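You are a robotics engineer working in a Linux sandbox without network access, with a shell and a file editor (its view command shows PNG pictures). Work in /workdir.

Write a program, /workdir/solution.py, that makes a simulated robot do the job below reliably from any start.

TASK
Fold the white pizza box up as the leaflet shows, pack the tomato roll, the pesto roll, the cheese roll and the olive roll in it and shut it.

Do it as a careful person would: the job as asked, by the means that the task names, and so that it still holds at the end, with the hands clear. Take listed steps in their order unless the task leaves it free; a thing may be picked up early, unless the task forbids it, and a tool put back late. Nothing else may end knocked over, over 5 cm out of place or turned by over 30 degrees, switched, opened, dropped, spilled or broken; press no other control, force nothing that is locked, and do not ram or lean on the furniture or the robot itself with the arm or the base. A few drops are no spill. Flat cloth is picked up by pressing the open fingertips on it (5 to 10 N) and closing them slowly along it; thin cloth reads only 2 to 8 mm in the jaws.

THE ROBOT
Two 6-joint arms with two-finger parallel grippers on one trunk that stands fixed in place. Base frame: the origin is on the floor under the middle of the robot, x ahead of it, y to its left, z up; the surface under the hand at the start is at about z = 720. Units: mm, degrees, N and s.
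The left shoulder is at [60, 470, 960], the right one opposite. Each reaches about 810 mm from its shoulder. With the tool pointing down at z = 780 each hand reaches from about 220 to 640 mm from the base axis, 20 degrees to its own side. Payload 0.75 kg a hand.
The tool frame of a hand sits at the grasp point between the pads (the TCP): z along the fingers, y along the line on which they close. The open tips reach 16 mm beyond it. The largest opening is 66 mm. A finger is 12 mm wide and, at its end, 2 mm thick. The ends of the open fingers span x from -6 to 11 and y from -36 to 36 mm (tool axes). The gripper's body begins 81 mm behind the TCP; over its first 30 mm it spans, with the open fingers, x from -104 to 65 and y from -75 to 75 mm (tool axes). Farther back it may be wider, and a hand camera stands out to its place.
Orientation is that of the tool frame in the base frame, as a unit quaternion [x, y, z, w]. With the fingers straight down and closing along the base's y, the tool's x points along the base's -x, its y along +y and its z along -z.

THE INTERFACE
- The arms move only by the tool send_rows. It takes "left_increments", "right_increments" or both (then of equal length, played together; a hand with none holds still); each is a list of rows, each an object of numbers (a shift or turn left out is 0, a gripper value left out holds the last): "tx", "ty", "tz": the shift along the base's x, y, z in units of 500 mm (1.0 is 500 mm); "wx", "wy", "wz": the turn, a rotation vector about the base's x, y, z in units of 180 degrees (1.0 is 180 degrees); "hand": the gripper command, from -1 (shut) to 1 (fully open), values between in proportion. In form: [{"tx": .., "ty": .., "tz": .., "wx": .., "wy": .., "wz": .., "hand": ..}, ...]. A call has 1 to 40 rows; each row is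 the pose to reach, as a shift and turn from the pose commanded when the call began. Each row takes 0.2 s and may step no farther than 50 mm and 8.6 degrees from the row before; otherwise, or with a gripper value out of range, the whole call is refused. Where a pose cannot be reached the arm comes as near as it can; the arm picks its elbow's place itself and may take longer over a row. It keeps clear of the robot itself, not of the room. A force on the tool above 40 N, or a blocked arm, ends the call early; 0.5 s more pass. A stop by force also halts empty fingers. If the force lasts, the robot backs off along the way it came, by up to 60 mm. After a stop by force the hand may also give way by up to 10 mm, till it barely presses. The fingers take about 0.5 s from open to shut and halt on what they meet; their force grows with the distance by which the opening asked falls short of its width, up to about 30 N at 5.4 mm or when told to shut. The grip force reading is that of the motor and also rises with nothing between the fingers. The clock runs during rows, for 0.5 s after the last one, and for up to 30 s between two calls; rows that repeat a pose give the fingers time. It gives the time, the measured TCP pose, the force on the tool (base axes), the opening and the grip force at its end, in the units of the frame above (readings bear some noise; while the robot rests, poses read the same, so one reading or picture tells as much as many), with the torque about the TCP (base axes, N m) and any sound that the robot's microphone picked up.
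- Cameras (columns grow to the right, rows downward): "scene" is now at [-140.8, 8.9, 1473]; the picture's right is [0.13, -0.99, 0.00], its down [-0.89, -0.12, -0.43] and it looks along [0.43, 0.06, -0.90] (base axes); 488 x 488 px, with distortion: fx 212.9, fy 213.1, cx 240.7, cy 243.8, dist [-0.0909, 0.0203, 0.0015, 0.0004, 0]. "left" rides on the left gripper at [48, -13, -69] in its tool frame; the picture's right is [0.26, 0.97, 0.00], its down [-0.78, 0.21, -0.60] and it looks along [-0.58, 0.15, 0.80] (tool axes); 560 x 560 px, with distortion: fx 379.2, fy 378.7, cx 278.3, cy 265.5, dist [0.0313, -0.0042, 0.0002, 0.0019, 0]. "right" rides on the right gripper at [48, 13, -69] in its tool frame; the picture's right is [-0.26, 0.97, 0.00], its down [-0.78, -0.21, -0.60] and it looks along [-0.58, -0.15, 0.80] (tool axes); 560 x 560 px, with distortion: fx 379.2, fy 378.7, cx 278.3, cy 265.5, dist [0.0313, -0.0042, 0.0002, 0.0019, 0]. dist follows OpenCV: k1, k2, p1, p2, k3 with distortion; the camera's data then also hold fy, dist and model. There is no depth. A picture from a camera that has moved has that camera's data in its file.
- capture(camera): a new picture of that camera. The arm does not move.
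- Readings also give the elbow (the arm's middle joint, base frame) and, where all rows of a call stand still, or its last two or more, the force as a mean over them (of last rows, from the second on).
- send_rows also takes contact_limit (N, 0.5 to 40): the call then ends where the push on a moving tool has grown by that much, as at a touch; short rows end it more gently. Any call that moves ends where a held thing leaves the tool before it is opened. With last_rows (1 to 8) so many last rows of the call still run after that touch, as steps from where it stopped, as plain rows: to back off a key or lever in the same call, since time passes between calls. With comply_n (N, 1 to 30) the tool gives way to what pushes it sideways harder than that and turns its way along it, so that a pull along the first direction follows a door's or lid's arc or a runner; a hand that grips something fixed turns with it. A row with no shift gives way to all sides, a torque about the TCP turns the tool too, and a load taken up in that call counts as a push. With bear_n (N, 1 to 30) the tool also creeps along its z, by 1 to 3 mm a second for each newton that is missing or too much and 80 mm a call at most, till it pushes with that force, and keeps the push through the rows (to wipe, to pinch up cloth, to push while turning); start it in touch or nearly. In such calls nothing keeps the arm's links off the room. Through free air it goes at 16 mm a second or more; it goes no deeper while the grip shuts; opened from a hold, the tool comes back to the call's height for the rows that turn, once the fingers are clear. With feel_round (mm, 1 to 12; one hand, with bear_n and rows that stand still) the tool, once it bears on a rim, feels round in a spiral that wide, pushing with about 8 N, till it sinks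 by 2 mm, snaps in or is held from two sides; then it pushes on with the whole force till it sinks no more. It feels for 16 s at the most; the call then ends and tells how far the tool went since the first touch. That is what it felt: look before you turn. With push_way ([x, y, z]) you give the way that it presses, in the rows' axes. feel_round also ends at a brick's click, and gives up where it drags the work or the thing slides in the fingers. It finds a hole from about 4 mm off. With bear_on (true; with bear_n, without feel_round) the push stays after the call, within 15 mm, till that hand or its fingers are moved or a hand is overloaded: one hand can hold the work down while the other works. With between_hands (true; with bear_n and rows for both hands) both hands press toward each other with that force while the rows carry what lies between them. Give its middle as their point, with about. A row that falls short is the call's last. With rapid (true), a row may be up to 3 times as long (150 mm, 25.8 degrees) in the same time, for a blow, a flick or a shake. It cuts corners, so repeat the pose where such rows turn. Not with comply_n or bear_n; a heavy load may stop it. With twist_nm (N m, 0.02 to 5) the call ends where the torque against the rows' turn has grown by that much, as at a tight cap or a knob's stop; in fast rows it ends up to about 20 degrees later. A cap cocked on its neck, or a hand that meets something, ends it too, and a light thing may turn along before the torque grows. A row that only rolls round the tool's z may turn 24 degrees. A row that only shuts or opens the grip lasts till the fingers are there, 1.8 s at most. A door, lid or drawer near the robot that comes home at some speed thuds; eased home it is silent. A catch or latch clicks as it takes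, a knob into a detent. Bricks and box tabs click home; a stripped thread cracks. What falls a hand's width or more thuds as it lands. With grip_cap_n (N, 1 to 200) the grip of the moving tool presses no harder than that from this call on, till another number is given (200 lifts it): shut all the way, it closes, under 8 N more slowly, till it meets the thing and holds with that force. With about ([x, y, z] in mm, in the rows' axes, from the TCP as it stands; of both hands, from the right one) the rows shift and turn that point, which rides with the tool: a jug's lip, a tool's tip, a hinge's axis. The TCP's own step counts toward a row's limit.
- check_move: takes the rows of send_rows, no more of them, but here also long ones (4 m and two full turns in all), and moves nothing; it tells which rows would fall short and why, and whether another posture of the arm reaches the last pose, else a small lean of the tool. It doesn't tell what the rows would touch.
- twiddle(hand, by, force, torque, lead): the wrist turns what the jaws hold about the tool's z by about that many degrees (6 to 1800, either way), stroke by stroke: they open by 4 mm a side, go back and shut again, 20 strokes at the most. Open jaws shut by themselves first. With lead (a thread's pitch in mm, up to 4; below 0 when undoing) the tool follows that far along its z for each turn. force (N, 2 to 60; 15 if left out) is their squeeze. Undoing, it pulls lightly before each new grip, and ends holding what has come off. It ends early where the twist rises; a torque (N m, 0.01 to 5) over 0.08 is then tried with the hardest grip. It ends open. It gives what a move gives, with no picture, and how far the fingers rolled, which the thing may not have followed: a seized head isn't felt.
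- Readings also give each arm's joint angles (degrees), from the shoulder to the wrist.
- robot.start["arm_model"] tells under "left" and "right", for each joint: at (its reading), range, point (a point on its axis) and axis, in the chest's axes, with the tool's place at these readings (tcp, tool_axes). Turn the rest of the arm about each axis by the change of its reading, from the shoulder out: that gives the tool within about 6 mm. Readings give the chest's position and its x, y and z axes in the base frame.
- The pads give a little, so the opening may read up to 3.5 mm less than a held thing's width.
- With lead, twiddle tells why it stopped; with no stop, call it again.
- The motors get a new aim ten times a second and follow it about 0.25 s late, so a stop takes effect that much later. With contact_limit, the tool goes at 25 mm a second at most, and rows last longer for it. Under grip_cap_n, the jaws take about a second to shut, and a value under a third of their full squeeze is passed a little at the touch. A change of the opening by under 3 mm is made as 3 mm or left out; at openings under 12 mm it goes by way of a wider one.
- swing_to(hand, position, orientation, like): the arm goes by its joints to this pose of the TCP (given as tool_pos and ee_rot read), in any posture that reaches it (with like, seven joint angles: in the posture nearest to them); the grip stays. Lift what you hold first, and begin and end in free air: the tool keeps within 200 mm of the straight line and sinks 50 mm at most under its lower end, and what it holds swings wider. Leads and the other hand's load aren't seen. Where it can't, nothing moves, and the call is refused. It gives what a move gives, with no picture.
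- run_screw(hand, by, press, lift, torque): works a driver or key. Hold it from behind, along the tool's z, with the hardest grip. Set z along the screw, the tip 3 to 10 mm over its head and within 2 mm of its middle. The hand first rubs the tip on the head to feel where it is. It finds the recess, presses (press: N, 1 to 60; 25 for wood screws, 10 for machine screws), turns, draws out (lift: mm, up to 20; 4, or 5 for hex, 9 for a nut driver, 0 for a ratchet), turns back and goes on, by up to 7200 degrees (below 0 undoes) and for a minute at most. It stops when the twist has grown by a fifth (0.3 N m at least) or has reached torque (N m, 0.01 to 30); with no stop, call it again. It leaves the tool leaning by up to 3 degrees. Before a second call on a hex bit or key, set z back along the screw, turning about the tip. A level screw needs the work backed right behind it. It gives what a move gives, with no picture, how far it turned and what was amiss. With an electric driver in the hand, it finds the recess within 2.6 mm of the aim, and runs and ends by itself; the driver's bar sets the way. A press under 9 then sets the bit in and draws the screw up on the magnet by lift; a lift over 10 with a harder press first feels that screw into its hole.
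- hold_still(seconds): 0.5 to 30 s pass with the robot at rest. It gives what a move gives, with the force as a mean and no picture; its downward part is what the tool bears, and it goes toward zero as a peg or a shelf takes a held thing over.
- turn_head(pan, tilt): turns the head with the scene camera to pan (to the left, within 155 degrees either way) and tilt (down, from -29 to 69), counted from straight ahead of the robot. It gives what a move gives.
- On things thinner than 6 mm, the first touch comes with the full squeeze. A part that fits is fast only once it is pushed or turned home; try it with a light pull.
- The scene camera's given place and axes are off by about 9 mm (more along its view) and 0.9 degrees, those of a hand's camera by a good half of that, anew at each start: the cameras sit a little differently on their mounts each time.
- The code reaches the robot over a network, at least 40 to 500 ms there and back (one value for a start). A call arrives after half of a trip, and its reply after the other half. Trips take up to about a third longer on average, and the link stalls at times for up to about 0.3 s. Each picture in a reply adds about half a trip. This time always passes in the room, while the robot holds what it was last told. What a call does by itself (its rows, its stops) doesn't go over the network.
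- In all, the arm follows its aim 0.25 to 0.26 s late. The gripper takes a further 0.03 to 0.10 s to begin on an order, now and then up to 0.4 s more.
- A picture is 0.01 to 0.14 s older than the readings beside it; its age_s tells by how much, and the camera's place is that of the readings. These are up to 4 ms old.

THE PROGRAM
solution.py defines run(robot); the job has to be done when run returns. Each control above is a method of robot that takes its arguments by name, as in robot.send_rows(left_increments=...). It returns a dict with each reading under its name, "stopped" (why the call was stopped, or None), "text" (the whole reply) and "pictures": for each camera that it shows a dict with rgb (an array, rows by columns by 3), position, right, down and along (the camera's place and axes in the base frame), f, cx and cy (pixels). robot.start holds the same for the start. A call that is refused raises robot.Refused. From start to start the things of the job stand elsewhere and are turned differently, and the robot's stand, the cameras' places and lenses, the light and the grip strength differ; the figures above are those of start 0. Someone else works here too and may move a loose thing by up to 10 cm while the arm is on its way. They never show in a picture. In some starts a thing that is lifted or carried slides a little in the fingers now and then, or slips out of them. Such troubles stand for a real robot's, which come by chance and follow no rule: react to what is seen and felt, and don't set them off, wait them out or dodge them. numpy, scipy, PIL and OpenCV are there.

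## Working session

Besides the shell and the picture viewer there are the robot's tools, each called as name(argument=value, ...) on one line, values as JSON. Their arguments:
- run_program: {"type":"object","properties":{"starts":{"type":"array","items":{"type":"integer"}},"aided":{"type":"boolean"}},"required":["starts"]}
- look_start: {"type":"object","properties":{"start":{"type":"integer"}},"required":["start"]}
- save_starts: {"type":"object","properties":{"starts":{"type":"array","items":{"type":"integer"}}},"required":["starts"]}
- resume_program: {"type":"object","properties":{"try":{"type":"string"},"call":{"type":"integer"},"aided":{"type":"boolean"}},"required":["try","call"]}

Start 0 reads:
clock: 0.0
left_tool_pos: [437.9, 375.4, 989.4]
left_ee_rot: [0.001, 1.0, 0.002, -0.006]
left_contact_force: [0.1, -0.1, 0.8]
left_wrist_torque: [0.02, 0.04, -0.01]
left_opening: 66.1
left_grasp_force: 0.0
left_joint angles: [14.1, 7.5, 0.0, 94.1, 0.0, 79.2, 14.0]
left_elbow: [154.9, 446.1, 1250.1]
right_tool_pos: [283.7, -60.0, 1041.7]
right_ee_rot: [-0.001, 1.0, -0.008, -0.003]
right_contact_force: [-0.3, 0.2, -0.2]
right_wrist_torque: [0.04, 0.0, 0.03]
right_opening: 66.1
right_grasp_force: 0.1
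right_joint angles: [61.4, 22.9, 0.0, 61.7, 0.0, 96.4, 61.3]
right_elbow: [142.0, -318.8, 1213.0]
chest position: [0.2, 0.1, 960.0]
chest axes: [[1.0, 0.0, 0.0], [0.0, 1.0, 0.0], [0.0, 0.0, 1.0]]
head pan, tilt: [7.7, 64.5]
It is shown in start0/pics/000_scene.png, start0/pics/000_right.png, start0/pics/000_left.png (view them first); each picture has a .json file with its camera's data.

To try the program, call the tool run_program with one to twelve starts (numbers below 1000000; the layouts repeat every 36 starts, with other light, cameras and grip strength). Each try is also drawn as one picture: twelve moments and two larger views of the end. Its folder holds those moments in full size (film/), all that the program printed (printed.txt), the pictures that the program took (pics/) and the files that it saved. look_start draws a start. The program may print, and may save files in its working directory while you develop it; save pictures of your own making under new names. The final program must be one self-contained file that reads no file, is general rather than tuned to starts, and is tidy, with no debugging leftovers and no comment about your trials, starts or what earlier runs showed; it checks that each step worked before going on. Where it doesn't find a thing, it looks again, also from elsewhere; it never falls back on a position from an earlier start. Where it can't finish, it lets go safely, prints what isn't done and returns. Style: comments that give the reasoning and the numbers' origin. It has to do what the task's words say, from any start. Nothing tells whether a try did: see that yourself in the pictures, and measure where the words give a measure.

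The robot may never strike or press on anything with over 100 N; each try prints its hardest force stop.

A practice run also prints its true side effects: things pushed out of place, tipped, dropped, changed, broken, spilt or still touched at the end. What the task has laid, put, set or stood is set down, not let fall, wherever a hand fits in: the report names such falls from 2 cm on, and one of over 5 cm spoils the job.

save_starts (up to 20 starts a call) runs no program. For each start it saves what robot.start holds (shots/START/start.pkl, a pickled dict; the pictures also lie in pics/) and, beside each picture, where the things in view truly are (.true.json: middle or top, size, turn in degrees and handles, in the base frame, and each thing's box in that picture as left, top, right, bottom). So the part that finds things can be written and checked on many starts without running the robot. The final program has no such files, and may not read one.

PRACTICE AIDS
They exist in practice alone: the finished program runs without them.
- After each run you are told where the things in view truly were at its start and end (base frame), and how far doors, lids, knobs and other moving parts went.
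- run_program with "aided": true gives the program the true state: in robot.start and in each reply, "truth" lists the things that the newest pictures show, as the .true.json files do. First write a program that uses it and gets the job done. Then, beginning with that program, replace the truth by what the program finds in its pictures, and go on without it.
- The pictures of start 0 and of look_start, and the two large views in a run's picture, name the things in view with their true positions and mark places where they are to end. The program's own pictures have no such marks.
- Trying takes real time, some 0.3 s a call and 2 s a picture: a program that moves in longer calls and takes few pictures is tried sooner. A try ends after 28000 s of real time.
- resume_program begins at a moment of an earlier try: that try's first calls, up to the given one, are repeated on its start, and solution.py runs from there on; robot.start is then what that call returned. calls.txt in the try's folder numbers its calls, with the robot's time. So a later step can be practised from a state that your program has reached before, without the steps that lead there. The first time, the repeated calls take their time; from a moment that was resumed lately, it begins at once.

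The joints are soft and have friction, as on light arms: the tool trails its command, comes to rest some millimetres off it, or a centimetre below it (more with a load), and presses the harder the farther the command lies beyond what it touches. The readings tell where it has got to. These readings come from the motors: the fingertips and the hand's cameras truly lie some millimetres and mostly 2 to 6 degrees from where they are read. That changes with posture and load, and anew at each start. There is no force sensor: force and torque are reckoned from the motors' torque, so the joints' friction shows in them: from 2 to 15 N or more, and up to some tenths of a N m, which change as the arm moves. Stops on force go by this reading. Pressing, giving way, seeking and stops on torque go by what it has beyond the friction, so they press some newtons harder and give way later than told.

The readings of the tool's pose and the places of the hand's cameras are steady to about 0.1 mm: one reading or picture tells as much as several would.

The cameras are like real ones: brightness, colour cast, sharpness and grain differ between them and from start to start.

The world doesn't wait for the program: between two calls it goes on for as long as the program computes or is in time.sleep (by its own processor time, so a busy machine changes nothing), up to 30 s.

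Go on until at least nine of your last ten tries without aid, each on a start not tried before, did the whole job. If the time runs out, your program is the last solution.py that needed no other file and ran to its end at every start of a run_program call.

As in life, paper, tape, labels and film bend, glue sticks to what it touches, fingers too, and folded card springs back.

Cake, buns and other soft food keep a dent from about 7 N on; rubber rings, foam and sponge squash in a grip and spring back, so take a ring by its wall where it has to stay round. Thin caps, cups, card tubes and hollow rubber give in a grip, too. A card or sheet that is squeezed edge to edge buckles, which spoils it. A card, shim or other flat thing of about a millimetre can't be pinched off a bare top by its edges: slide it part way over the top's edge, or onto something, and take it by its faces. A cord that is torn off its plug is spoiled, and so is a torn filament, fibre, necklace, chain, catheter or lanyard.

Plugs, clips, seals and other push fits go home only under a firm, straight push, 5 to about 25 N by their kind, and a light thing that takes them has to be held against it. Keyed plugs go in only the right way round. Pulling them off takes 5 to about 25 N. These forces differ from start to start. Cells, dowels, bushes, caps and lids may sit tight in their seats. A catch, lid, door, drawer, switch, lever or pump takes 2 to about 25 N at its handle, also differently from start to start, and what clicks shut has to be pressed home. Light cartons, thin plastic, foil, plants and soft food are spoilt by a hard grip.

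```bash
cd /workdir; ls -laR . | head -50; for f in start0/pics/*.json; do echo $f; cat $f; echo; done; nproc; free -g; python3 -V; pip list 2>/dev/null
```

```text
.:
total 16
drwxr-xr-x  4 agent agent 4096 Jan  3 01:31 .
drwxr-xr-x 22 root  root  4096 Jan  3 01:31 ..
drwxr-xr-x  2 agent agent 4096 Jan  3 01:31 pics
drwxr-xr-x  3 agent agent 4096 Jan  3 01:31 start0

./pics:
total 8
drwxr-xr-x 2 agent agent 4096 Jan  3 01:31 .
drwxr-xr-x 4 agent agent 4096 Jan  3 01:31 ..

./start0:
total 12
drwxr-xr-x 3 agent agent 4096 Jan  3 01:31 .
drwxr-xr-x 4 agent agent 4096 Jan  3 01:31 ..
drwxr-xr-x 2 agent agent 4096 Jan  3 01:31 pics

./start0/pics:
total 1192
drwxr-xr-x 2 agent agent   4096 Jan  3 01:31 .
drwxr-xr-x 3 agent agent   4096 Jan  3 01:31 ..
-rw-r--r-- 1 agent agent    274 Jan  1  1970 000_left.json
-rw-r--r-- 1 agent agent 417382 Jan  1  1970 000_left.png
-rw-r--r-- 1 agent agent    276 Jan  1  1970 000_right.json
-rw-r--r-- 1 agent agent 383948 Jan  1  1970 000_right.png
-rw-r--r-- 1 agent agent    273 Jan  1  1970 000_scene.json
-rw-r--r-- 1 agent agent 393365 Jan  1  1970 000_scene.png
start0/pics/000_left.json
{"position": [391.7, 362.6, 1060.0], "right": [-0.2534, 0.9674, 0.0067], "down": [0.7832, 0.2012, 0.5884], "along": [0.5678, 0.1543, -0.8086], "f": 379.2, "cx": 278.3, "cy": 265.5, "fy": 378.7, "dist": [0.0313, -0.0042, 0.0002, 0.0019, 0], "model": "radial", "age_s": 0.045}
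start0/pics/000_right.json
{"position": [234.5, -46.2, 1111.5], "right": [0.2556, 0.9666, -0.0168], "down": [0.7798, -0.1959, 0.5945], "along": [0.5714, -0.1651, -0.8038], "f": 379.2, "cx": 278.3, "cy": 265.5, "fy": 378.7, "dist": [0.0313, -0.0042, 0.0002, 0.0019, 0], "model": "radial", "age_s": 0.035}
start0/pics/000_scene.json
{"position": [-140.8, 8.9, 1473.0], "right": [0.1333, -0.9911, 0.0], "down": [-0.8947, -0.1203, -0.4302], "along": [0.4263, 0.0573, -0.9028], "f": 212.9, "cx": 240.7, "cy": 243.8, "fy": 213.1, "dist": [-0.0909, 0.0203, 0.0015, 0.0004, 0], "model": "radial", "age_s": 0.045}
2
               total        used        free      shared  buff/cache   available
Mem:               3           0           3           0           0           3
Swap:              0           0           0
Python 3.13.15
```

View /workdir/start0/pics/000_scene.png

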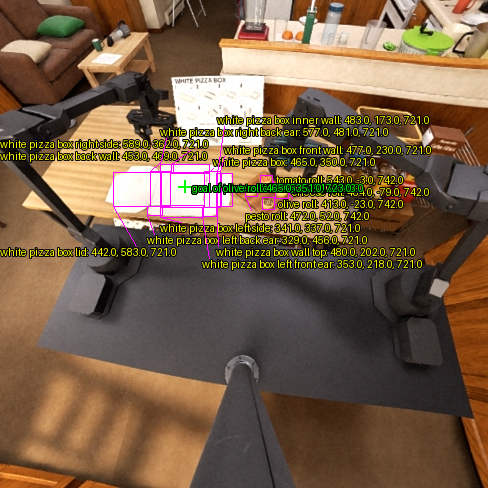

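View /workdir/start0/pics/000_right.png

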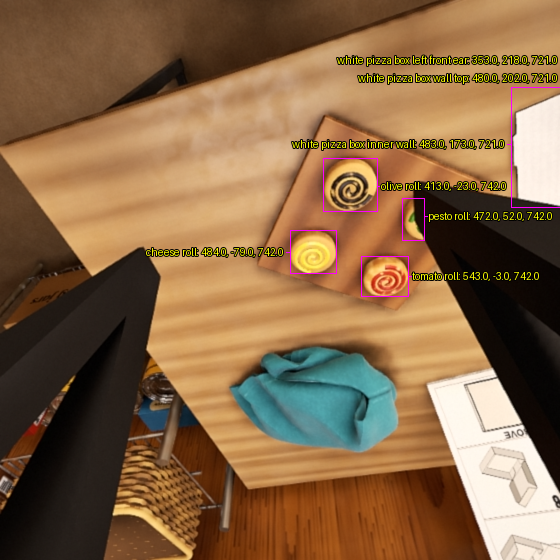

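View /workdir/start0/pics/000_left.png

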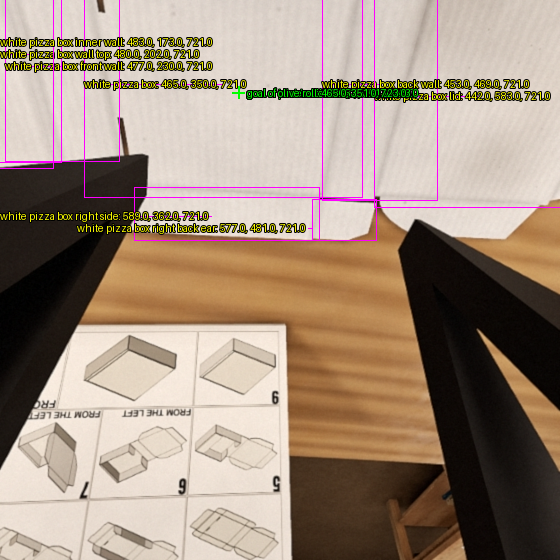

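save_starts(starts=[0,1,2,3,4,5,6,7,8,9,10,11,12,13,14,15,16,17,18,19])

```text
shots/0: start.pkl, pics/000_scene.true.json, pics/000_right.true.json, pics/000_left.true.json
shots/1: start.pkl, pics/000_scene.true.json, pics/000_right.true.json, pics/000_left.true.json
shots/2: start.pkl, pics/000_scene.true.json, pics/000_right.true.json, pics/000_left.true.json
shots/3: start.pkl, pics/000_scene.true.json, pics/000_right.true.json, pics/000_left.true.json
shots/4: start.pkl, pics/000_scene.true.json, pics/000_right.true.json, pics/000_left.true.json
shots/5: start.pkl, pics/000_scene.true.json, pics/000_right.true.json, pics/000_left.true.json
shots/6: start.pkl, pics/000_scene.true.json, pics/000_right.true.json, pics/000_left.true.json
shots/7: start.pkl, pics/000_scene.true.json, pics/000_right.true.json, pics/000_left.true.json
shots/8: start.pkl, pics/000_scene.true.json, pics/000_right.true.json, pics/000_left.true.json
shots/9: start.pkl, pics/000_scene.true.json, pics/000_right.true.json, pics/000_left.true.json
shots/10: start.pkl, pics/000_scene.true.json, pics/000_right.true.json, pics/000_left.true.json
shots/11: start.pkl, pics/000_scene.true.json, pics/000_right.true.json, pics/000_left.true.json
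shots/12: start.pkl, pics/000_scene.true.json, pics/000_right.true.json, pics/000_left.true.json
shots/13: start.pkl, pics/000_scene.true.json, pics/000_right.true.json, pics/000_left.true.json
shots/14: start.pkl, pics/000_scene.true.json, pics/000_right.true.json, pics/000_left.true.json
shots/15: start.pkl, pics/000_scene.true.json, pics/000_right.true.json, pics/000_left.true.json
shots/16: start.pkl, pics/000_scene.true.json, pics/000_right.true.json, pics/000_left.true.json
shots/17: start.pkl, pics/000_scene.true.json, pics/000_right.true.json, pics/000_left.true.json
shots/18: start.pkl, pics/000_scene.true.json, pics/000_right.true.json, pics/000_left.true.json
shots/19: start.pkl, pics/000_scene.true.json, pics/000_right.true.json, pics/000_left.true.json
```

look_start(start=1)

```text
clock: 0.0
left_tool_pos: [407.7, 90.5, 946.4]
left_ee_rot: [0.001, 1.0, 0.007, -0.005]
left_contact_force: [0.5, -0.9, -0.2]
left_wrist_torque: [0.01, 0.0, 0.01]
left_opening: 66.0
left_grasp_force: 0.1
left_joint angles: [47.5, 34.6, 0.0, 60.5, 0.0, 85.9, 47.4]
left_elbow: [208.1, 307.8, 1173.1]
right_tool_pos: [345.2, -235.8, 1001.2]
right_ee_rot: [0.0, 1.0, -0.003, -0.004]
right_contact_force: [0.4, 0.6, 0.8]
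right_wrist_torque: [-0.02, 0.01, -0.01]
right_opening: 66.0
right_grasp_force: 0.1
right_joint angles: [39.4, 3.2, 0.0, 97.4, 0.0, 80.0, 39.3]
right_elbow: [119.0, -422.0, 1256.1]
chest position: [-0.1, 0.0, 960.0]
chest axes: [[1.0, -0.0002, 0.0], [0.0002, 1.0, 0.0], [0.0, 0.0, 1.0]]
head pan, tilt: [9.7, 63.2]
pictures: runs/002_start1/pics/000_scene.png, runs/002_start1/pics/000_right.png, runs/002_start1/pics/000_left.png
```

```bash
cd /workdir; cat shots/0/pics/000_scene.true.json | python3 -m json.tool --compact | fold -w 200; python3 -c "
import pickle
d=pickle.load(open('shots/0/start.pkl','rb'))
for k,v in d.items():
    if k=='pictures':
        for c,p in v.items(): print(c,{a:(b if a!='rgb' else b.shape) for a,b in p.items()})
    else: print(k,':',v)
"; python3 -c "
import numpy,scipy,cv2,PIL;print(numpy.__version__,scipy.__version__,cv2.__version__,PIL.__version__)
import importlib
for m in ['matplotlib','mujoco','sklearn','skimage','torch','numba']:
    try: importlib.import_module(m); print(m,'ok')
    except Exception as e: print(m,'no')
"
```

```text
{"time_s":0.0,"things":[{"name":"white pizza box","centre":[465.0,350.0,721.0],"size":[198.0,188.0,3.0],"yaw":6.0,"tilt":0,"foot_top_z":[720.0,723.0],"box":[161,172,209,207]},{"name":"tomato roll","ce
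ntre":[543.0,-3.0,742.0],"size":[53.0,53.0,20.0],"yaw":-38.0,"tilt":0,"foot_top_z":[732.0,752.0],"box":[260,175,272,186]},{"name":"white pizza box inside","top":[465.0,351.0,723.0],"size":[171.0,151.0
],"yaw":6.0},{"name":"pesto roll","centre":[472.0,52.0,742.0],"size":[53.0,53.0,20.0],"yaw":42.0,"tilt":0,"foot_top_z":[732.0,752.0],"box":[245,186,257,196]},{"name":"cheese roll","centre":[484.0,-79.
0,742.0],"size":[53.0,53.0,20.0],"yaw":122.0,"tilt":0,"foot_top_z":[732.0,752.0],"box":[275,187,288,198]},{"name":"olive roll","centre":[413.0,-23.0,742.0],"size":[53.0,53.0,20.0],"yaw":-158.0,"tilt":
0,"foot_top_z":[732.0,752.0],"box":[262,197,274,209]},{"name":"white pizza box back wall","centre":[453.0,469.0,721.0],"moves":"turns","axis":[0.99,0.1,0.0],"pivot":[456.0,443.0,721.0],"now":-0.0,"shu
t_open":[90.0,0.0],"box":[150,171,170,206]},{"name":"white pizza box left side","centre":[341.0,337.0,721.0],"moves":"turns","axis":[-0.1,0.99,0.0],"pivot":[367.0,340.0,721.0],"now":0.0,"shut_open":[9
0.0,0.0],"box":[160,205,203,217]},{"name":"white pizza box left back ear","centre":[329.0,456.0,721.0],"handles":[[337.0,479.0,721.0]],"moves":"turns","axis":[0.99,0.1,0.0],"pivot":[332.0,427.0,721.0]
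,"now":0.0,"shut_open":[90.0,0.0],"box":[147,206,162,215]},{"name":"white pizza box front wall","centre":[477.0,230.0,721.0],"moves":"turns","axis":[-0.99,-0.1,0.0],"pivot":[475.0,256.0,721.0],"now":-
0.0,"shut_open":[90.0,0.0],"box":[204,171,220,207]},{"name":"white pizza box right side","centre":[589.0,362.0,721.0],"moves":"turns","axis":[0.1,-0.99,0.0],"pivot":[564.0,360.0,721.0],"now":0.0,"shut
_open":[90.0,0.0],"box":[171,164,209,173]},{"name":"white pizza box right back ear","centre":[577.0,481.0,721.0],"handles":[[571.0,502.0,721.0]],"moves":"turns","axis":[0.99,0.1,0.0],"pivot":[581.0,45
2.0,721.0],"now":0.0,"shut_open":[90.0,0.0],"box":[160,164,173,172]},{"name":"white pizza box wall top","centre":[480.0,202.0,721.0],"moves":"turns","axis":[-0.99,-0.1,0.0],"pivot":[480.0,205.0,721.0]
,"now":-0.0,"shut_open":[90.0,0.0],"box":[216,173,221,206]},{"name":"white pizza box left front ear","centre":[353.0,218.0,721.0],"handles":[[366.0,196.0,721.0]],"moves":"turns","axis":[-0.99,-0.1,0.0
],"pivot":[350.0,247.0,721.0],"now":-0.0,"shut_open":[90.0,0.0],"box":[202,207,217,216]},{"name":"white pizza box lid","centre":[442.0,583.0,721.0],"moves":"turns","axis":[0.99,0.1,0.0],"pivot":[451.0
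,494.0,721.0],"now":0.0,"shut_open":[90.0,0.0],"box":[113,172,160,206]},{"name":"white pizza box inner wall","centre":[483.0,173.0,721.0],"handles":[[485.0,156.0,721.0]],"moves":"turns","axis":[-0.99,
-0.1,0.0],"pivot":[480.0,198.0,721.0],"now":-0.0,"shut_open":[90.0,0.0],"box":[217,173,232,206]}]}
stopped : None
text : clock: 0.0
left_tool_pos: [437.9, 375.4, 989.4]
left_ee_rot: [0.001, 1.0, 0.002, -0.006]
left_contact_force: [0.1, -0.1, 0.8]
left_wrist_torque: [0.02, 0.04, -0.01]
left_opening: 66.1
left_grasp_force: 0.0
left_joint angles: [14.1, 7.5, 0.0, 94.1, 0.0, 79.2, 14.0]
left_elbow: [154.9, 446.1, 1250.1]
right_tool_pos: [283.7, -60.0, 1041.7]
right_ee_rot: [-0.001, 1.0, -0.008, -0.003]
right_contact_force: [-0.3, 0.2, -0.2]
right_wrist_torque: [0.04, 0.0, 0.03]
right_opening: 66.1
right_grasp_force: 0.1
right_joint angles: [61.4, 22.9, 0.0, 61.7, 0.0, 96.4, 61.3]
right_elbow: [142.0, -318.8, 1213.0]
chest position: [0.2, 0.1, 960.0]
chest axes: [[1.0, 0.0, 0.0], [0.0, 1.0, 0.0], [0.0, 0.0, 1.0]]
head pan, tilt: [7.7, 64.5]
clock : 0.0
left_tool_pos : [437.9, 375.4, 989.4]
left_ee_rot : [0.001, 1.0, 0.002, -0.006]
left_contact_force : [0.1, -0.1, 0.8]
left_wrist_torque : [0.02, 0.04, -0.01]
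left_opening : 66.1
left_grasp_force : 0.0
left_joint angles : [14.1, 7.5, 0.0, 94.1, 0.0, 79.2, 14.0]
left_elbow : [154.9, 446.1, 1250.1]
right_tool_pos : [283.7, -60.0, 1041.7]
right_ee_rot : [-0.001, 1.0, -0.008, -0.003]
right_contact_force : [-0.3, 0.2, -0.2]
right_wrist_torque : [0.04, 0.0, 0.03]
right_opening : 66.1
right_grasp_force : 0.1
right_joint angles : [61.4, 22.9, 0.0, 61.7, 0.0, 96.4, 61.3]
right_elbow : [142.0, -318.8, 1213.0]
chest position : [0.2, 0.1, 960.0]
chest axes : [[1.0, 0.0, 0.0], [0.0, 1.0, 0.0], [0.0, 0.0, 1.0]]
head pan, tilt : [7.7, 64.5]
scene {'position': array([-140.8,    8.9, 1473. ]), 'right': array([ 0.1333, -0.9911,  0.    ]), 'down': array([-0.8947, -0.1203, -0.4302]), 'along': array([ 0.4263,  0.0573, -0.9028]), 'f': 212.9, 'cx': 240.7, 'cy': 243.8, 'fy': 213.1, 'dist': array([-0.0909,  0.0203,  0.0015,  0.0004,  0.    ]), 'model': 'radial', 'age_s': 0.045, 'rgb': (488, 488, 3)}
right {'position': array([ 234.5,  -46.2, 1111.5]), 'right': array([ 0.2556,  0.9666, -0.0168]), 'down': array([ 0.7798, -0.1959,  0.5945]), 'along': array([ 0.5714, -0.1651, -0.8038]), 'f': 379.2, 'cx': 278.3, 'cy': 265.5, 'fy': 378.7, 'dist': array([ 0.0313, -0.0042,  0.0002,  0.0019,  0.    ]), 'model': 'radial', 'age_s': 0.035, 'rgb': (560, 560, 3)}
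left {'position': array([ 391.7,  362.6, 1060. ]), 'right': array([-0.2534,  0.9674,  0.0067]), 'down': array([0.7832, 0.2012, 0.5884]), 'along': array([ 0.5678,  0.1543, -0.8086]), 'f': 379.2, 'cx': 278.3, 'cy': 265.5, 'fy': 378.7, 'dist': array([ 0.0313, -0.0042,  0.0002,  0.0019,  0.    ]), 'model': 'radial', 'age_s': 0.045, 'rgb': (560, 560, 3)}
arm_model : {'left': {'at': [14.09, 7.51, 0.0, 94.11, -0.05, 79.18, 13.99], 'range': [[-175.0, 175.0], [-104.0, 70.0], [0.0, 0.0], [2.0, 178.0], [-175.0, 175.0], [-105.0, 126.0], [-175.0, 175.0]], 'point': [[60.0, 470.0, -48.1], [60.0, 470.0, 0.0], [60.0, 470.0, 0.0], [155.3, 446.1, 289.7], [345.3, 398.4, 249.4], [440.3, 374.5, 229.3], [438.9, 375.0, 124.5]], 'axis': [[0.0, 0.0, -1.0], [0.2435, 0.9699, 0.0], [0.0, 0.0, 0.0], [0.2435, 0.9699, 0.0], [-0.9501, 0.2385, 0.2013], [0.2436, 0.9699, 0.0008], [0.0132, -0.0041, 0.9999]], 'slides': [False, False, False, False, False, False, False], 'tcp': [437.7, 375.4, 29.5], 'tool_axes': [[-0.9999, 0.0011, 0.0124], [0.0012, 1.0, 0.0041], [-0.0124, 0.0041, -0.9999]]}, 'right': {'at': [61.4, 22.93, 0.0, 61.69, 0.01, 96.37, 61.26], 'range': [[-175.0, 175.0], [-104.0, 70.0], [0.0, 0.0], [2.0, 178.0], [-175.0, 175.0], [-105.0, 126.0], [-175.0, 175.0]], 'point': [[60.0, -470.0, -48.0], [60.0, -470.0, 0.0], [60.0, -470.0, 0.0], [142.2, -319.2, 253.1], [237.5, -144.4, 271.9], [285.1, -57.0, 281.3], [284.3, -58.6, 176.5]], 'axis': [[0.0, 0.0, 1.0], [-0.878, 0.4786, 0.0], [0.0, 0.0, 0.0], [-0.878, 0.4786, 0.0], [0.4765, 0.8741, 0.0939], [-0.878, 0.4786, 0.0002], [-0.0084, -0.015, -0.9999]], 'slides': [False, False, False, False, False, False, False], 'tcp': [283.6, -60.0, 81.5], 'tool_axes': [[-1.0, -0.0017, 0.0076], [-0.0018, 0.9999, -0.015], [-0.0076, -0.015, -0.9999]]}}
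2.3.5 1.16.1 4.12.0 12.3.0
matplotlib no
mujoco ok
sklearn no
skimage no
torch no
numba no
```

```bash
cd /workdir; mkdir -p v; python3 -c "
import cv2,numpy as np
ims=[cv2.imread(f'shots/{i}/pics/000_scene.png')[40:300,0:400] for i in range(20)]
ims=[cv2.resize(i,None,fx=1.25,fy=1.25) for i in ims]
cv2.imwrite('v/a.png',np.vstack([np.hstack(ims[r*4:r*4+4]) for r in range(5)]))
"; ls shots/0/pics
```

```text
000_left.json
000_left.png
000_left.true.json
000_right.json
000_right.png
000_right.true.json
000_scene.json
000_scene.png
000_scene.true.json
```

View /workdir/v/a.png

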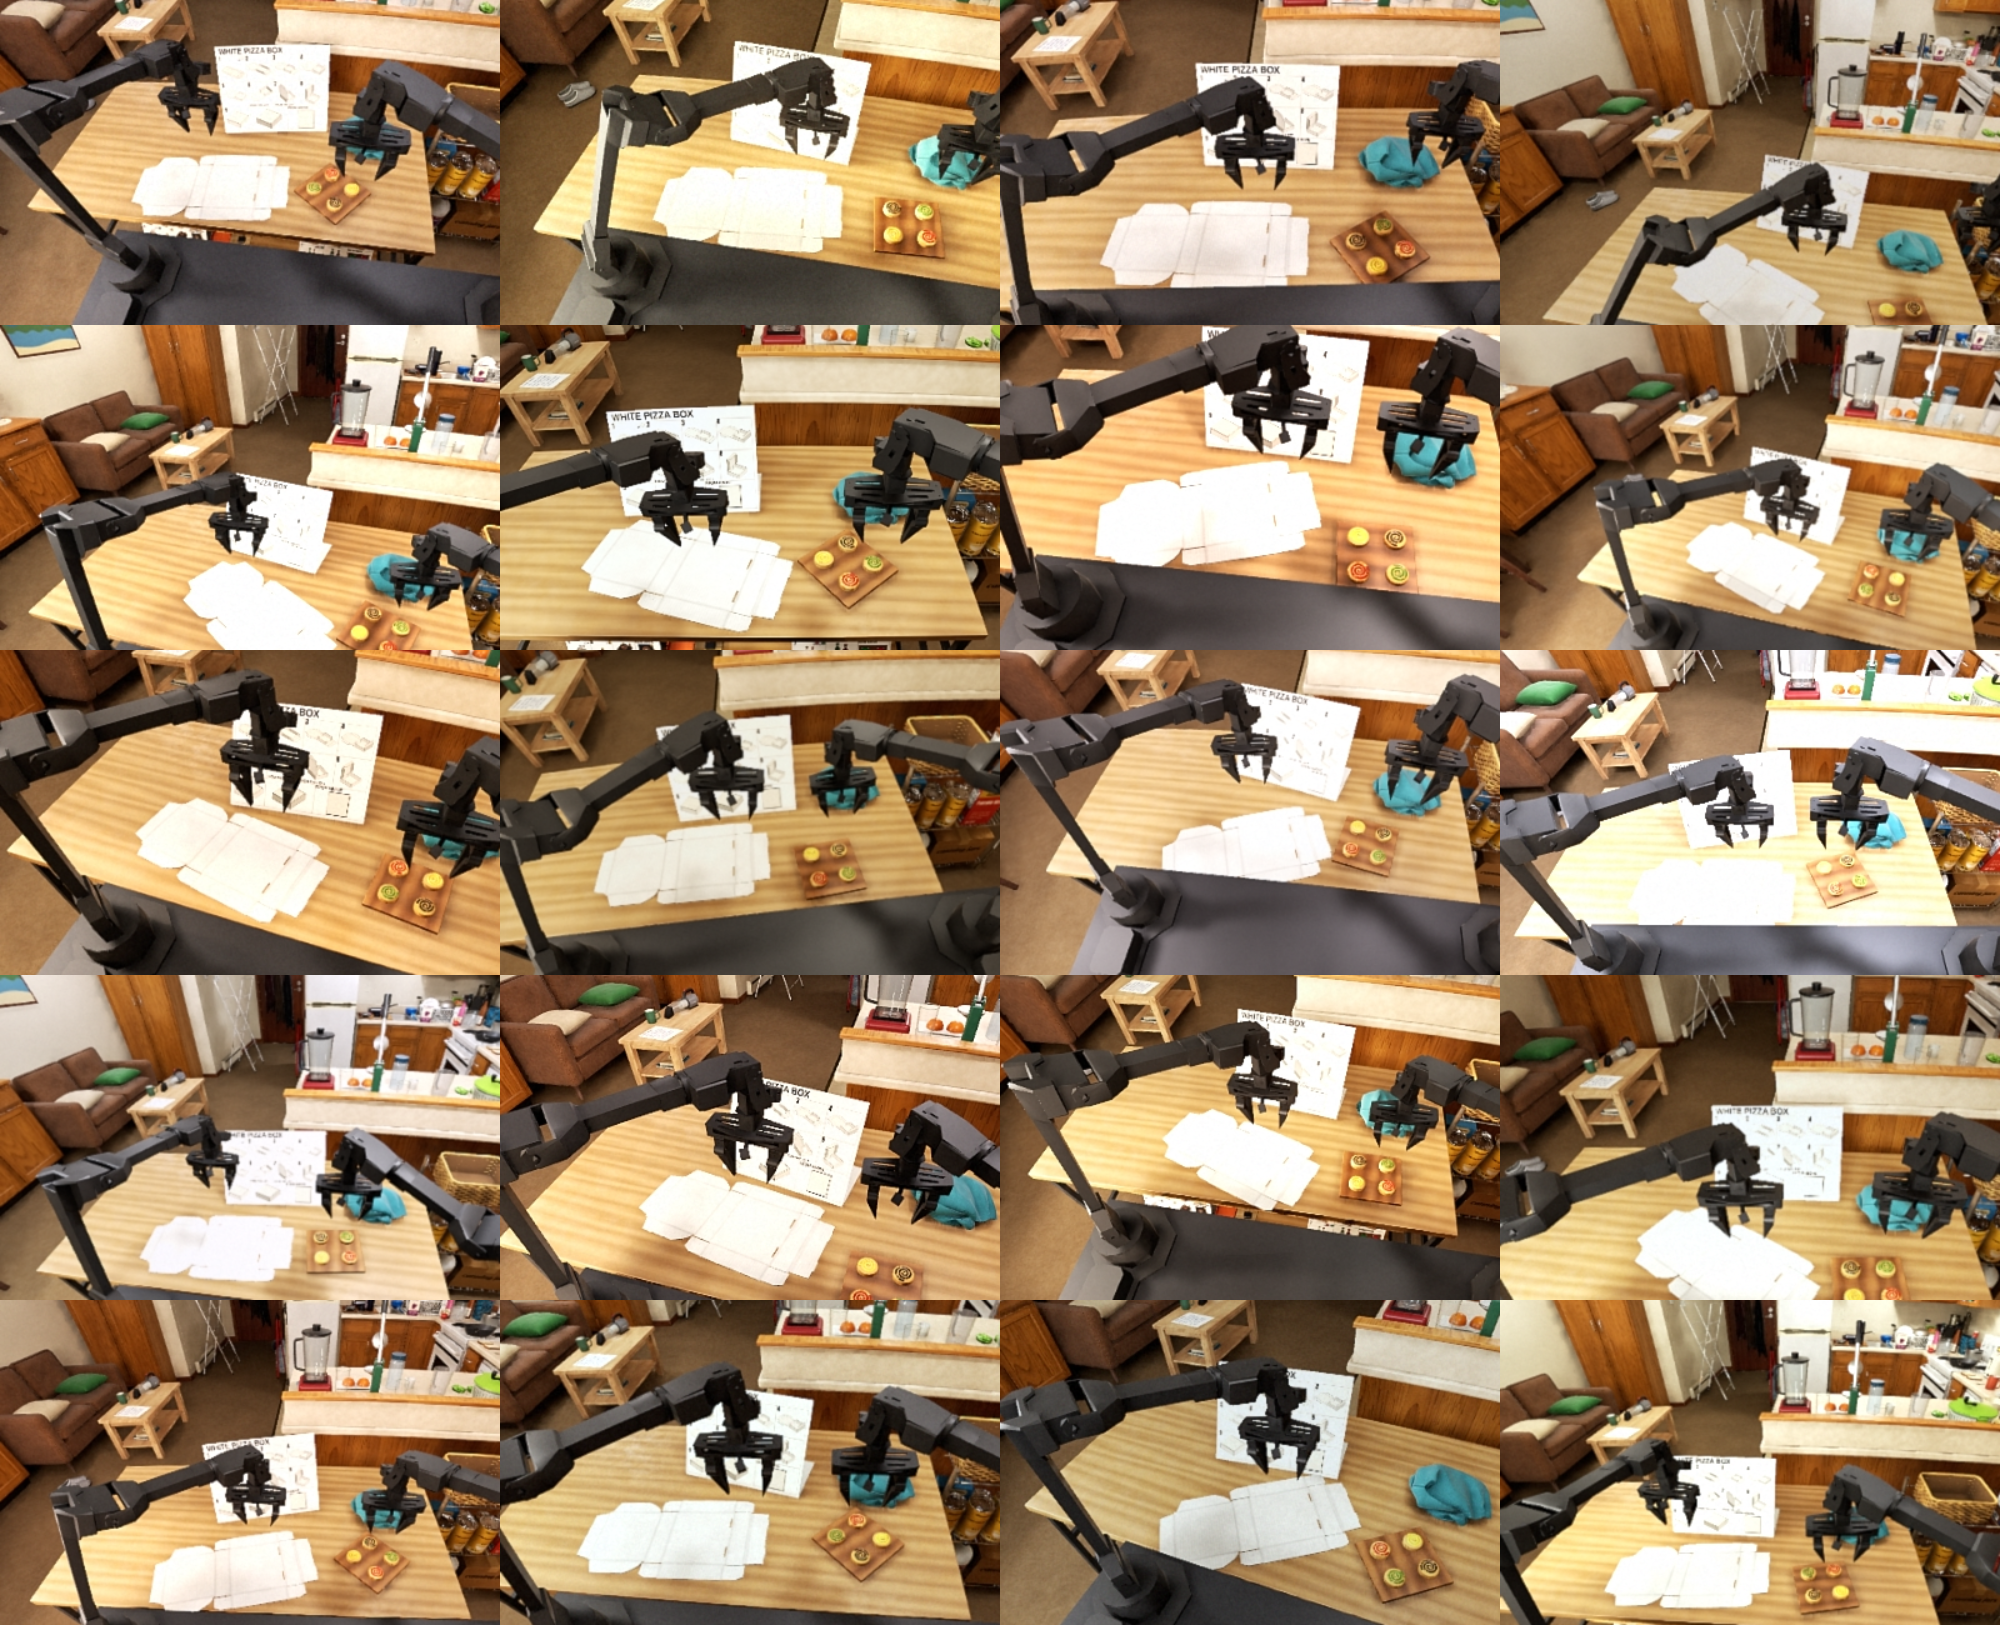

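save_starts(starts=[20,21,22,23,24,25,26,27,28,29,30,31,32,33,34,35,36,37,72,73])

```text
shots/20: start.pkl, pics/000_scene.true.json, pics/000_right.true.json, pics/000_left.true.json
shots/21: start.pkl, pics/000_scene.true.json, pics/000_right.true.json, pics/000_left.true.json
shots/22: start.pkl, pics/000_scene.true.json, pics/000_right.true.json, pics/000_left.true.json
shots/23: start.pkl, pics/000_scene.true.json, pics/000_right.true.json, pics/000_left.true.json
shots/24: start.pkl, pics/000_scene.true.json, pics/000_right.true.json, pics/000_left.true.json
shots/25: start.pkl, pics/000_scene.true.json, pics/000_right.true.json, pics/000_left.true.json
shots/26: start.pkl, pics/000_scene.true.json, pics/000_right.true.json, pics/000_left.true.json
shots/27: start.pkl, pics/000_scene.true.json, pics/000_right.true.json, pics/000_left.true.json
shots/28: start.pkl, pics/000_scene.true.json, pics/000_right.true.json, pics/000_left.true.json
shots/29: start.pkl, pics/000_scene.true.json, pics/000_right.true.json, pics/000_left.true.json
shots/30: start.pkl, pics/000_scene.true.json, pics/000_right.true.json, pics/000_left.true.json
shots/31: start.pkl, pics/000_scene.true.json, pics/000_right.true.json, pics/000_left.true.json
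shots/32: start.pkl, pics/000_scene.true.json, pics/000_right.true.json, pics/000_left.true.json
shots/33: start.pkl, pics/000_scene.true.json, pics/000_right.true.json, pics/000_left.true.json
shots/34: start.pkl, pics/000_scene.true.json, pics/000_right.true.json, pics/000_left.true.json
shots/35: start.pkl, pics/000_scene.true.json, pics/000_right.true.json, pics/000_left.true.json
shots/36: start.pkl, pics/000_scene.true.json, pics/000_right.true.json, pics/000_left.true.json
shots/37: start.pkl, pics/000_scene.true.json, pics/000_right.true.json, pics/000_left.true.json
shots/72: start.pkl, pics/000_scene.true.json, pics/000_right.true.json, pics/000_left.true.json
shots/73: start.pkl, pics/000_scene.true.json, pics/000_right.true.json, pics/000_left.true.json
```

```bash
cd /workdir; cat > tab.py <<'E'
import json,glob,pickle,numpy as np
for s in list(range(38))+[72,73]:
    T={}
    for f in glob.glob(f'shots/{s}/pics/*.true.json'):
        for t in json.load(open(f))['things']: T[t['name']]=t
    d=pickle.load(open(f'shots/{s}/start.pkl','rb'))
    b=T['white pizza box']
    r=[T[n+' roll'] for n in ['tomato','pesto','cheese','olive'] if n+' roll' in T]
    c=np.mean([x['centre'] for x in r],0)
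    print(s,b['centre'],b['size'],b['yaw'],T.get('white pizza box inside',{}).get('size'),'rolls',c.round(),r[0]['size'],'sh',d['arm_model']['left']['point'][1],d['chest position'],d['pictures']['scene']['position'],d['pictures']['scene']['f'],d['pictures']['left']['f'],len(T))
names=set()
for f in glob.glob(f'shots/*/pics/*.true.json'):
    for t in json.load(open(f))['things']: names.add(t['name'])
print(sorted(names))
E
python3 tab.py
```

```text
0 [465.0, 350.0, 721.0] [198.0, 188.0, 3.0] 6.0 [171.0, 151.0] rolls [478. -13. 742.] [53.0, 53.0, 20.0] sh [60.0, 470.0, 0.0] [0.2, 0.1, 960.0] [-140.8    8.9 1473. ] 212.9 379.2 16
1 [388.0, 190.0, 721.0] [198.0, 188.0, 3.0] 5.0 [171.0, 151.0] rolls [ 385. -211.  742.] [53.0, 53.0, 20.0] sh [60.0, 470.0, 0.0] [-0.1, 0.0, 960.0] [-139.4   11.7 1474.5] 240.1 379.2 16
2 [366.0, 168.0, 721.0] [198.0, 188.0, 3.0] -3.0 [171.0, 151.0] rolls [ 335. -228.  742.] [53.0, 53.0, 20.0] sh [60.0, 470.0, 0.0] [-0.0, 0.0, 959.9] [-131.3   -1.8 1481.2] 264.8 379.2 16
3 [356.0, 199.0, 721.0] [198.0, 188.0, 3.0] -27.0 [171.0, 151.0] rolls [ 330. -276.  742.] [53.0, 53.0, 20.0] sh [60.0, 470.0, 0.0] [0.1, 0.1, 960.0] [-120.5    9.7 1495. ] 213.9 379.2 16
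4 [400.0, 264.0, 721.0] [198.0, 188.0, 3.0] -30.0 [171.0, 151.0] rolls [450. -78. 742.] [53.0, 53.0, 20.0] sh [60.0, 470.0, 0.0] [-0.1, -0.1, 959.9] [-119.    21.9 1500.5] 232.3 379.2 16
5 [475.0, 231.0, 721.0] [198.0, 188.0, 3.0] -15.0 [171.0, 151.0] rolls [ 498. -135.  742.] [53.0, 53.0, 20.0] sh [60.0, 470.0, 0.0] [0.1, -0.1, 960.2] [-1.2450e+02 -2.0000e-01  1.4887e+03] 284.8 379.2 16
6 [422.0, 221.0, 721.0] [198.0, 188.0, 3.0] 16.0 [171.0, 151.0] rolls [ 311. -137.  742.] [53.0, 53.0, 20.0] sh [60.0, 470.0, 0.0] [0.1, 0.1, 960.0] [-140.7    6.6 1472.8] 286.4 379.2 16
7 [449.0, 289.0, 721.0] [198.0, 188.0, 3.0] -18.0 [171.0, 151.0] rolls [ 458. -140.  742.] [53.0, 53.0, 20.0] sh [60.0, 470.0, 0.0] [0.0, -0.0, 959.9] [-129.    18.2 1485.9] 207.8 379.2 16
8 [421.0, 351.0, 721.0] [198.0, 188.0, 3.0] -11.0 [171.0, 151.0] rolls [461. -86. 742.] [53.0, 53.0, 20.0] sh [60.0, 470.0, 0.0] [-0.0, -0.2, 959.9] [-133.    24.4 1483.4] 283.1 379.2 16
9 [447.0, 220.0, 721.0] [198.0, 188.0, 3.0] -1.0 [171.0, 151.0] rolls [ 365. -170.  742.] [53.0, 53.0, 20.0] sh [60.0, 470.0, 0.0] [0.1, 0.0, 960.0] [-138.6   -8.3 1474.7] 231.5 379.2 16
10 [367.0, 192.0, 721.0] [198.0, 188.0, 3.0] 19.0 [171.0, 151.0] rolls [ 406. -142.  742.] [53.0, 53.0, 20.0] sh [60.0, 470.0, 0.0] [-0.1, -0.0, 960.1] [-144.6    6.7 1469.8] 209.4 379.2 16
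11 [351.0, 229.0, 721.0] [198.0, 188.0, 3.0] -4.0 [171.0, 151.0] rolls [ 419. -140.  742.] [53.0, 53.0, 20.0] sh [60.0, 470.0, 0.0] [0.1, 0.2, 960.0] [-1.3320e+02  3.0000e-01  1.4792e+03] 210.5 379.2 16
12 [446.0, 328.0, 721.0] [198.0, 188.0, 3.0] 4.0 [171.0, 151.0] rolls [459. -30. 742.] [53.0, 53.0, 20.0] sh [60.0, 470.0, 0.0] [0.1, 0.1, 960.0] [-121.5    9.4 1493.5] 209.5 379.2 16
13 [471.0, 300.0, 721.0] [198.0, 188.0, 3.0] -10.0 [171.0, 151.0] rolls [351. -64. 742.] [53.0, 53.0, 20.0] sh [60.0, 470.0, 0.0] [0.1, 0.0, 960.1] [-123.8   20.5 1493. ] 285.3 379.2 16
14 [457.0, 262.0, 721.0] [198.0, 188.0, 3.0] -20.0 [171.0, 151.0] rolls [ 454. -134.  742.] [53.0, 53.0, 20.0] sh [60.0, 470.0, 0.0] [0.0, 0.1, 959.9] [-138.9   10.7 1474.8] 221.1 379.2 16
15 [415.0, 216.0, 721.0] [198.0, 188.0, 3.0] -30.0 [171.0, 151.0] rolls [ 402. -136.  742.] [53.0, 53.0, 20.0] sh [60.0, 470.0, 0.0] [0.1, -0.1, 960.0] [-118.9    6.4 1496.9] 272.0 379.2 16
16 [413.0, 190.0, 721.0] [198.0, 188.0, 3.0] 13.0 [171.0, 151.0] rolls [ 452. -218.  742.] [53.0, 53.0, 20.0] sh [60.0, 470.0, 0.0] [-0.2, -0.0, 960.3] [-124.4    3.7 1489.1] 217.4 379.2 16
17 [451.0, 351.0, 721.0] [198.0, 188.0, 3.0] 2.0 [171.0, 151.0] rolls [ 463. -124.  742.] [53.0, 53.0, 20.0] sh [60.0, 470.0, 0.0] [-0.0, -0.1, 960.0] [-127.6    5.9 1485.3] 255.1 379.2 13
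18 [471.0, 305.0, 721.0] [198.0, 188.0, 3.0] 34.0 [171.0, 151.0] rolls [422. -50. 742.] [53.0, 53.0, 20.0] sh [60.0, 470.0, 0.0] [-0.1, 0.0, 959.9] [-132.    26.2 1485.1] 273.6 379.2 16
19 [538.0, 346.0, 721.0] [198.0, 188.0, 3.0] 5.0 [171.0, 151.0] rolls [497. -52. 742.] [53.0, 53.0, 20.0] sh [60.0, 470.0, 0.0] [-0.1, 0.1, 960.1] [-117.6    3.8 1498.6] 231.1 379.2 16
20 [503.0, 340.0, 721.0] [198.0, 188.0, 3.0] 16.0 [171.0, 151.0] rolls [464. -56. 742.] [53.0, 53.0, 20.0] sh [60.0, 470.0, 0.0] [-0.1, 0.1, 960.0] [-124.4   23.8 1493.4] 272.7 379.2 16
21 [533.0, 305.0, 721.0] [198.0, 188.0, 3.0] -2.0 [171.0, 151.0] rolls [475. -17. 742.] [53.0, 53.0, 20.0] sh [60.0, 470.0, 0.0] [-0.1, -0.1, 960.1] [-132.2    4.9 1480.4] 250.9 379.2 16
22 [455.0, 323.0, 721.0] [198.0, 188.0, 3.0] 21.0 [171.0, 151.0] rolls [399. -76. 742.] [53.0, 53.0, 20.0] sh [60.0, 470.0, 0.0] [0.0, -0.2, 960.1] [-120.7   15.5 1495.8] 271.6 379.2 16
23 [414.0, 229.0, 721.0] [198.0, 188.0, 3.0] 32.0 [171.0, 151.0] rolls [ 401. -164.  742.] [53.0, 53.0, 20.0] sh [60.0, 470.0, 0.0] [-0.0, -0.1, 960.0] [-124.5   10.2 1489.6] 251.6 379.2 16
24 [424.0, 176.0, 721.0] [198.0, 188.0, 3.0] 15.0 [171.0, 151.0] rolls [ 448. -172.  742.] [53.0, 53.0, 20.0] sh [60.0, 470.0, 0.0] [-0.0, 0.0, 960.0] [-120.5    7.5 1494.5] 261.9 379.2 16
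25 [400.0, 237.0, 721.0] [198.0, 188.0, 3.0] 20.0 [171.0, 151.0] rolls [ 472. -101.  742.] [53.0, 53.0, 20.0] sh [60.0, 470.0, 0.0] [0.2, 0.0, 960.0] [-121.6   24.1 1497.4] 258.1 379.2 16
26 [510.0, 374.0, 721.0] [198.0, 188.0, 3.0] 34.0 [171.0, 151.0] rolls [473.   1. 742.] [53.0, 53.0, 20.0] sh [60.0, 470.0, 0.0] [-0.0, 0.2, 960.1] [-138.3   24.3 1478.3] 224.1 379.2 16
27 [410.0, 193.0, 721.0] [198.0, 188.0, 3.0] -12.0 [171.0, 151.0] rolls [ 385. -122.  742.] [53.0, 53.0, 20.0] sh [60.0, 470.0, 0.0] [-0.1, 0.0, 960.0] [-133.6   -4.5 1478.9] 280.0 379.2 16
28 [397.0, 267.0, 721.0] [198.0, 188.0, 3.0] 23.0 [171.0, 151.0] rolls [ 427. -136.  742.] [53.0, 53.0, 20.0] sh [60.0, 470.0, 0.0] [0.1, 0.1, 960.1] [-136.1   19.4 1478.9] 232.1 379.2 16
29 [485.0, 336.0, 721.0] [198.0, 188.0, 3.0] -21.0 [171.0, 151.0] rolls [ 511. -103.  742.] [53.0, 53.0, 20.0] sh [60.0, 470.0, 0.0] [0.0, 0.0, 960.2] [-128.9    8.4 1484.2] 284.1 379.2 16
30 [443.0, 258.0, 721.0] [198.0, 188.0, 3.0] -17.0 [171.0, 151.0] rolls [ 464. -119.  742.] [53.0, 53.0, 20.0] sh [60.0, 470.0, 0.0] [-0.0, -0.1, 959.9] [-117.1   21.  1503.3] 266.0 379.2 16
31 [459.0, 252.0, 721.0] [198.0, 188.0, 3.0] -14.0 [171.0, 151.0] rolls [ 435. -170.  742.] [53.0, 53.0, 20.0] sh [60.0, 470.0, 0.0] [-0.2, -0.2, 959.9] [-117.2  -10.4 1500. ] 210.7 379.2 16
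32 [468.0, 300.0, 721.0] [198.0, 188.0, 3.0] -4.0 [171.0, 151.0] rolls [ 387. -101.  742.] [53.0, 53.0, 20.0] sh [60.0, 470.0, 0.0] [0.0, -0.0, 960.2] [-139.9   23.1 1476.6] 233.1 379.2 16
33 [450.0, 226.0, 721.0] [198.0, 188.0, 3.0] -24.0 [171.0, 151.0] rolls [ 487. -163.  742.] [53.0, 53.0, 20.0] sh [60.0, 470.0, 0.0] [0.1, 0.1, 960.0] [-119.6    8.6 1496.1] 280.5 379.2 16
34 [529.0, 293.0, 721.0] [198.0, 188.0, 3.0] 11.0 [171.0, 151.0] rolls [513. -92. 742.] [53.0, 53.0, 20.0] sh [60.0, 470.0, 0.0] [0.2, -0.1, 960.1] [-1.3400e+02  1.0000e+00  1.4784e+03] 210.1 379.2 16
35 [417.0, 109.0, 721.0] [198.0, 188.0, 3.0] 4.0 [171.0, 151.0] rolls [ 348. -244.  742.] [53.0, 53.0, 20.0] sh [60.0, 470.0, 0.0] [-0.1, -0.2, 959.9] [-140.1  -19.7 1475.5] 241.4 379.2 16
36 [465.0, 350.0, 721.0] [198.0, 188.0, 3.0] 6.0 [171.0, 151.0] rolls [478. -13. 742.] [53.0, 53.0, 20.0] sh [60.0, 470.0, 0.0] [-0.0, 0.2, 960.1] [-134.2   14.1 1479.5] 277.2 379.2 16
37 [388.0, 190.0, 721.0] [198.0, 188.0, 3.0] 5.0 [171.0, 151.0] rolls [ 385. -211.  742.] [53.0, 53.0, 20.0] sh [60.0, 470.0, 0.0] [0.1, 0.0, 960.0] [-121.6  -16.2 1494.7] 224.0 379.2 16
72 [465.0, 350.0, 721.0] [198.0, 188.0, 3.0] 6.0 [171.0, 151.0] rolls [478. -13. 742.] [53.0, 53.0, 20.0] sh [60.0, 470.0, 0.0] [0.1, -0.1, 960.2] [-129.6   34.1 1491.4] 224.3 379.2 16
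73 [388.0, 190.0, 721.0] [198.0, 188.0, 3.0] 5.0 [171.0, 151.0] rolls [ 385. -211.  742.] [53.0, 53.0, 20.0] sh [60.0, 470.0, 0.0] [-0.1, -0.1, 959.8] [-120.   -10.9 1495.8] 246.5 379.2 16
['cheese roll', 'olive roll', 'pesto roll', 'serving board', 'teal gym shorts', 'tomato roll', 'white pizza box', 'white pizza box back wall', 'white pizza box front wall', 'white pizza box inner wall', 'white pizza box inside', 'white pizza box left back ear', 'white pizza box left front ear', 'white pizza box left lid wing', 'white pizza box left side', 'white pizza box lid', 'white pizza box right back ear', 'white pizza box right front ear', 'white pizza box right lid wing', 'white pizza box right side', 'white pizza box wall top']
```

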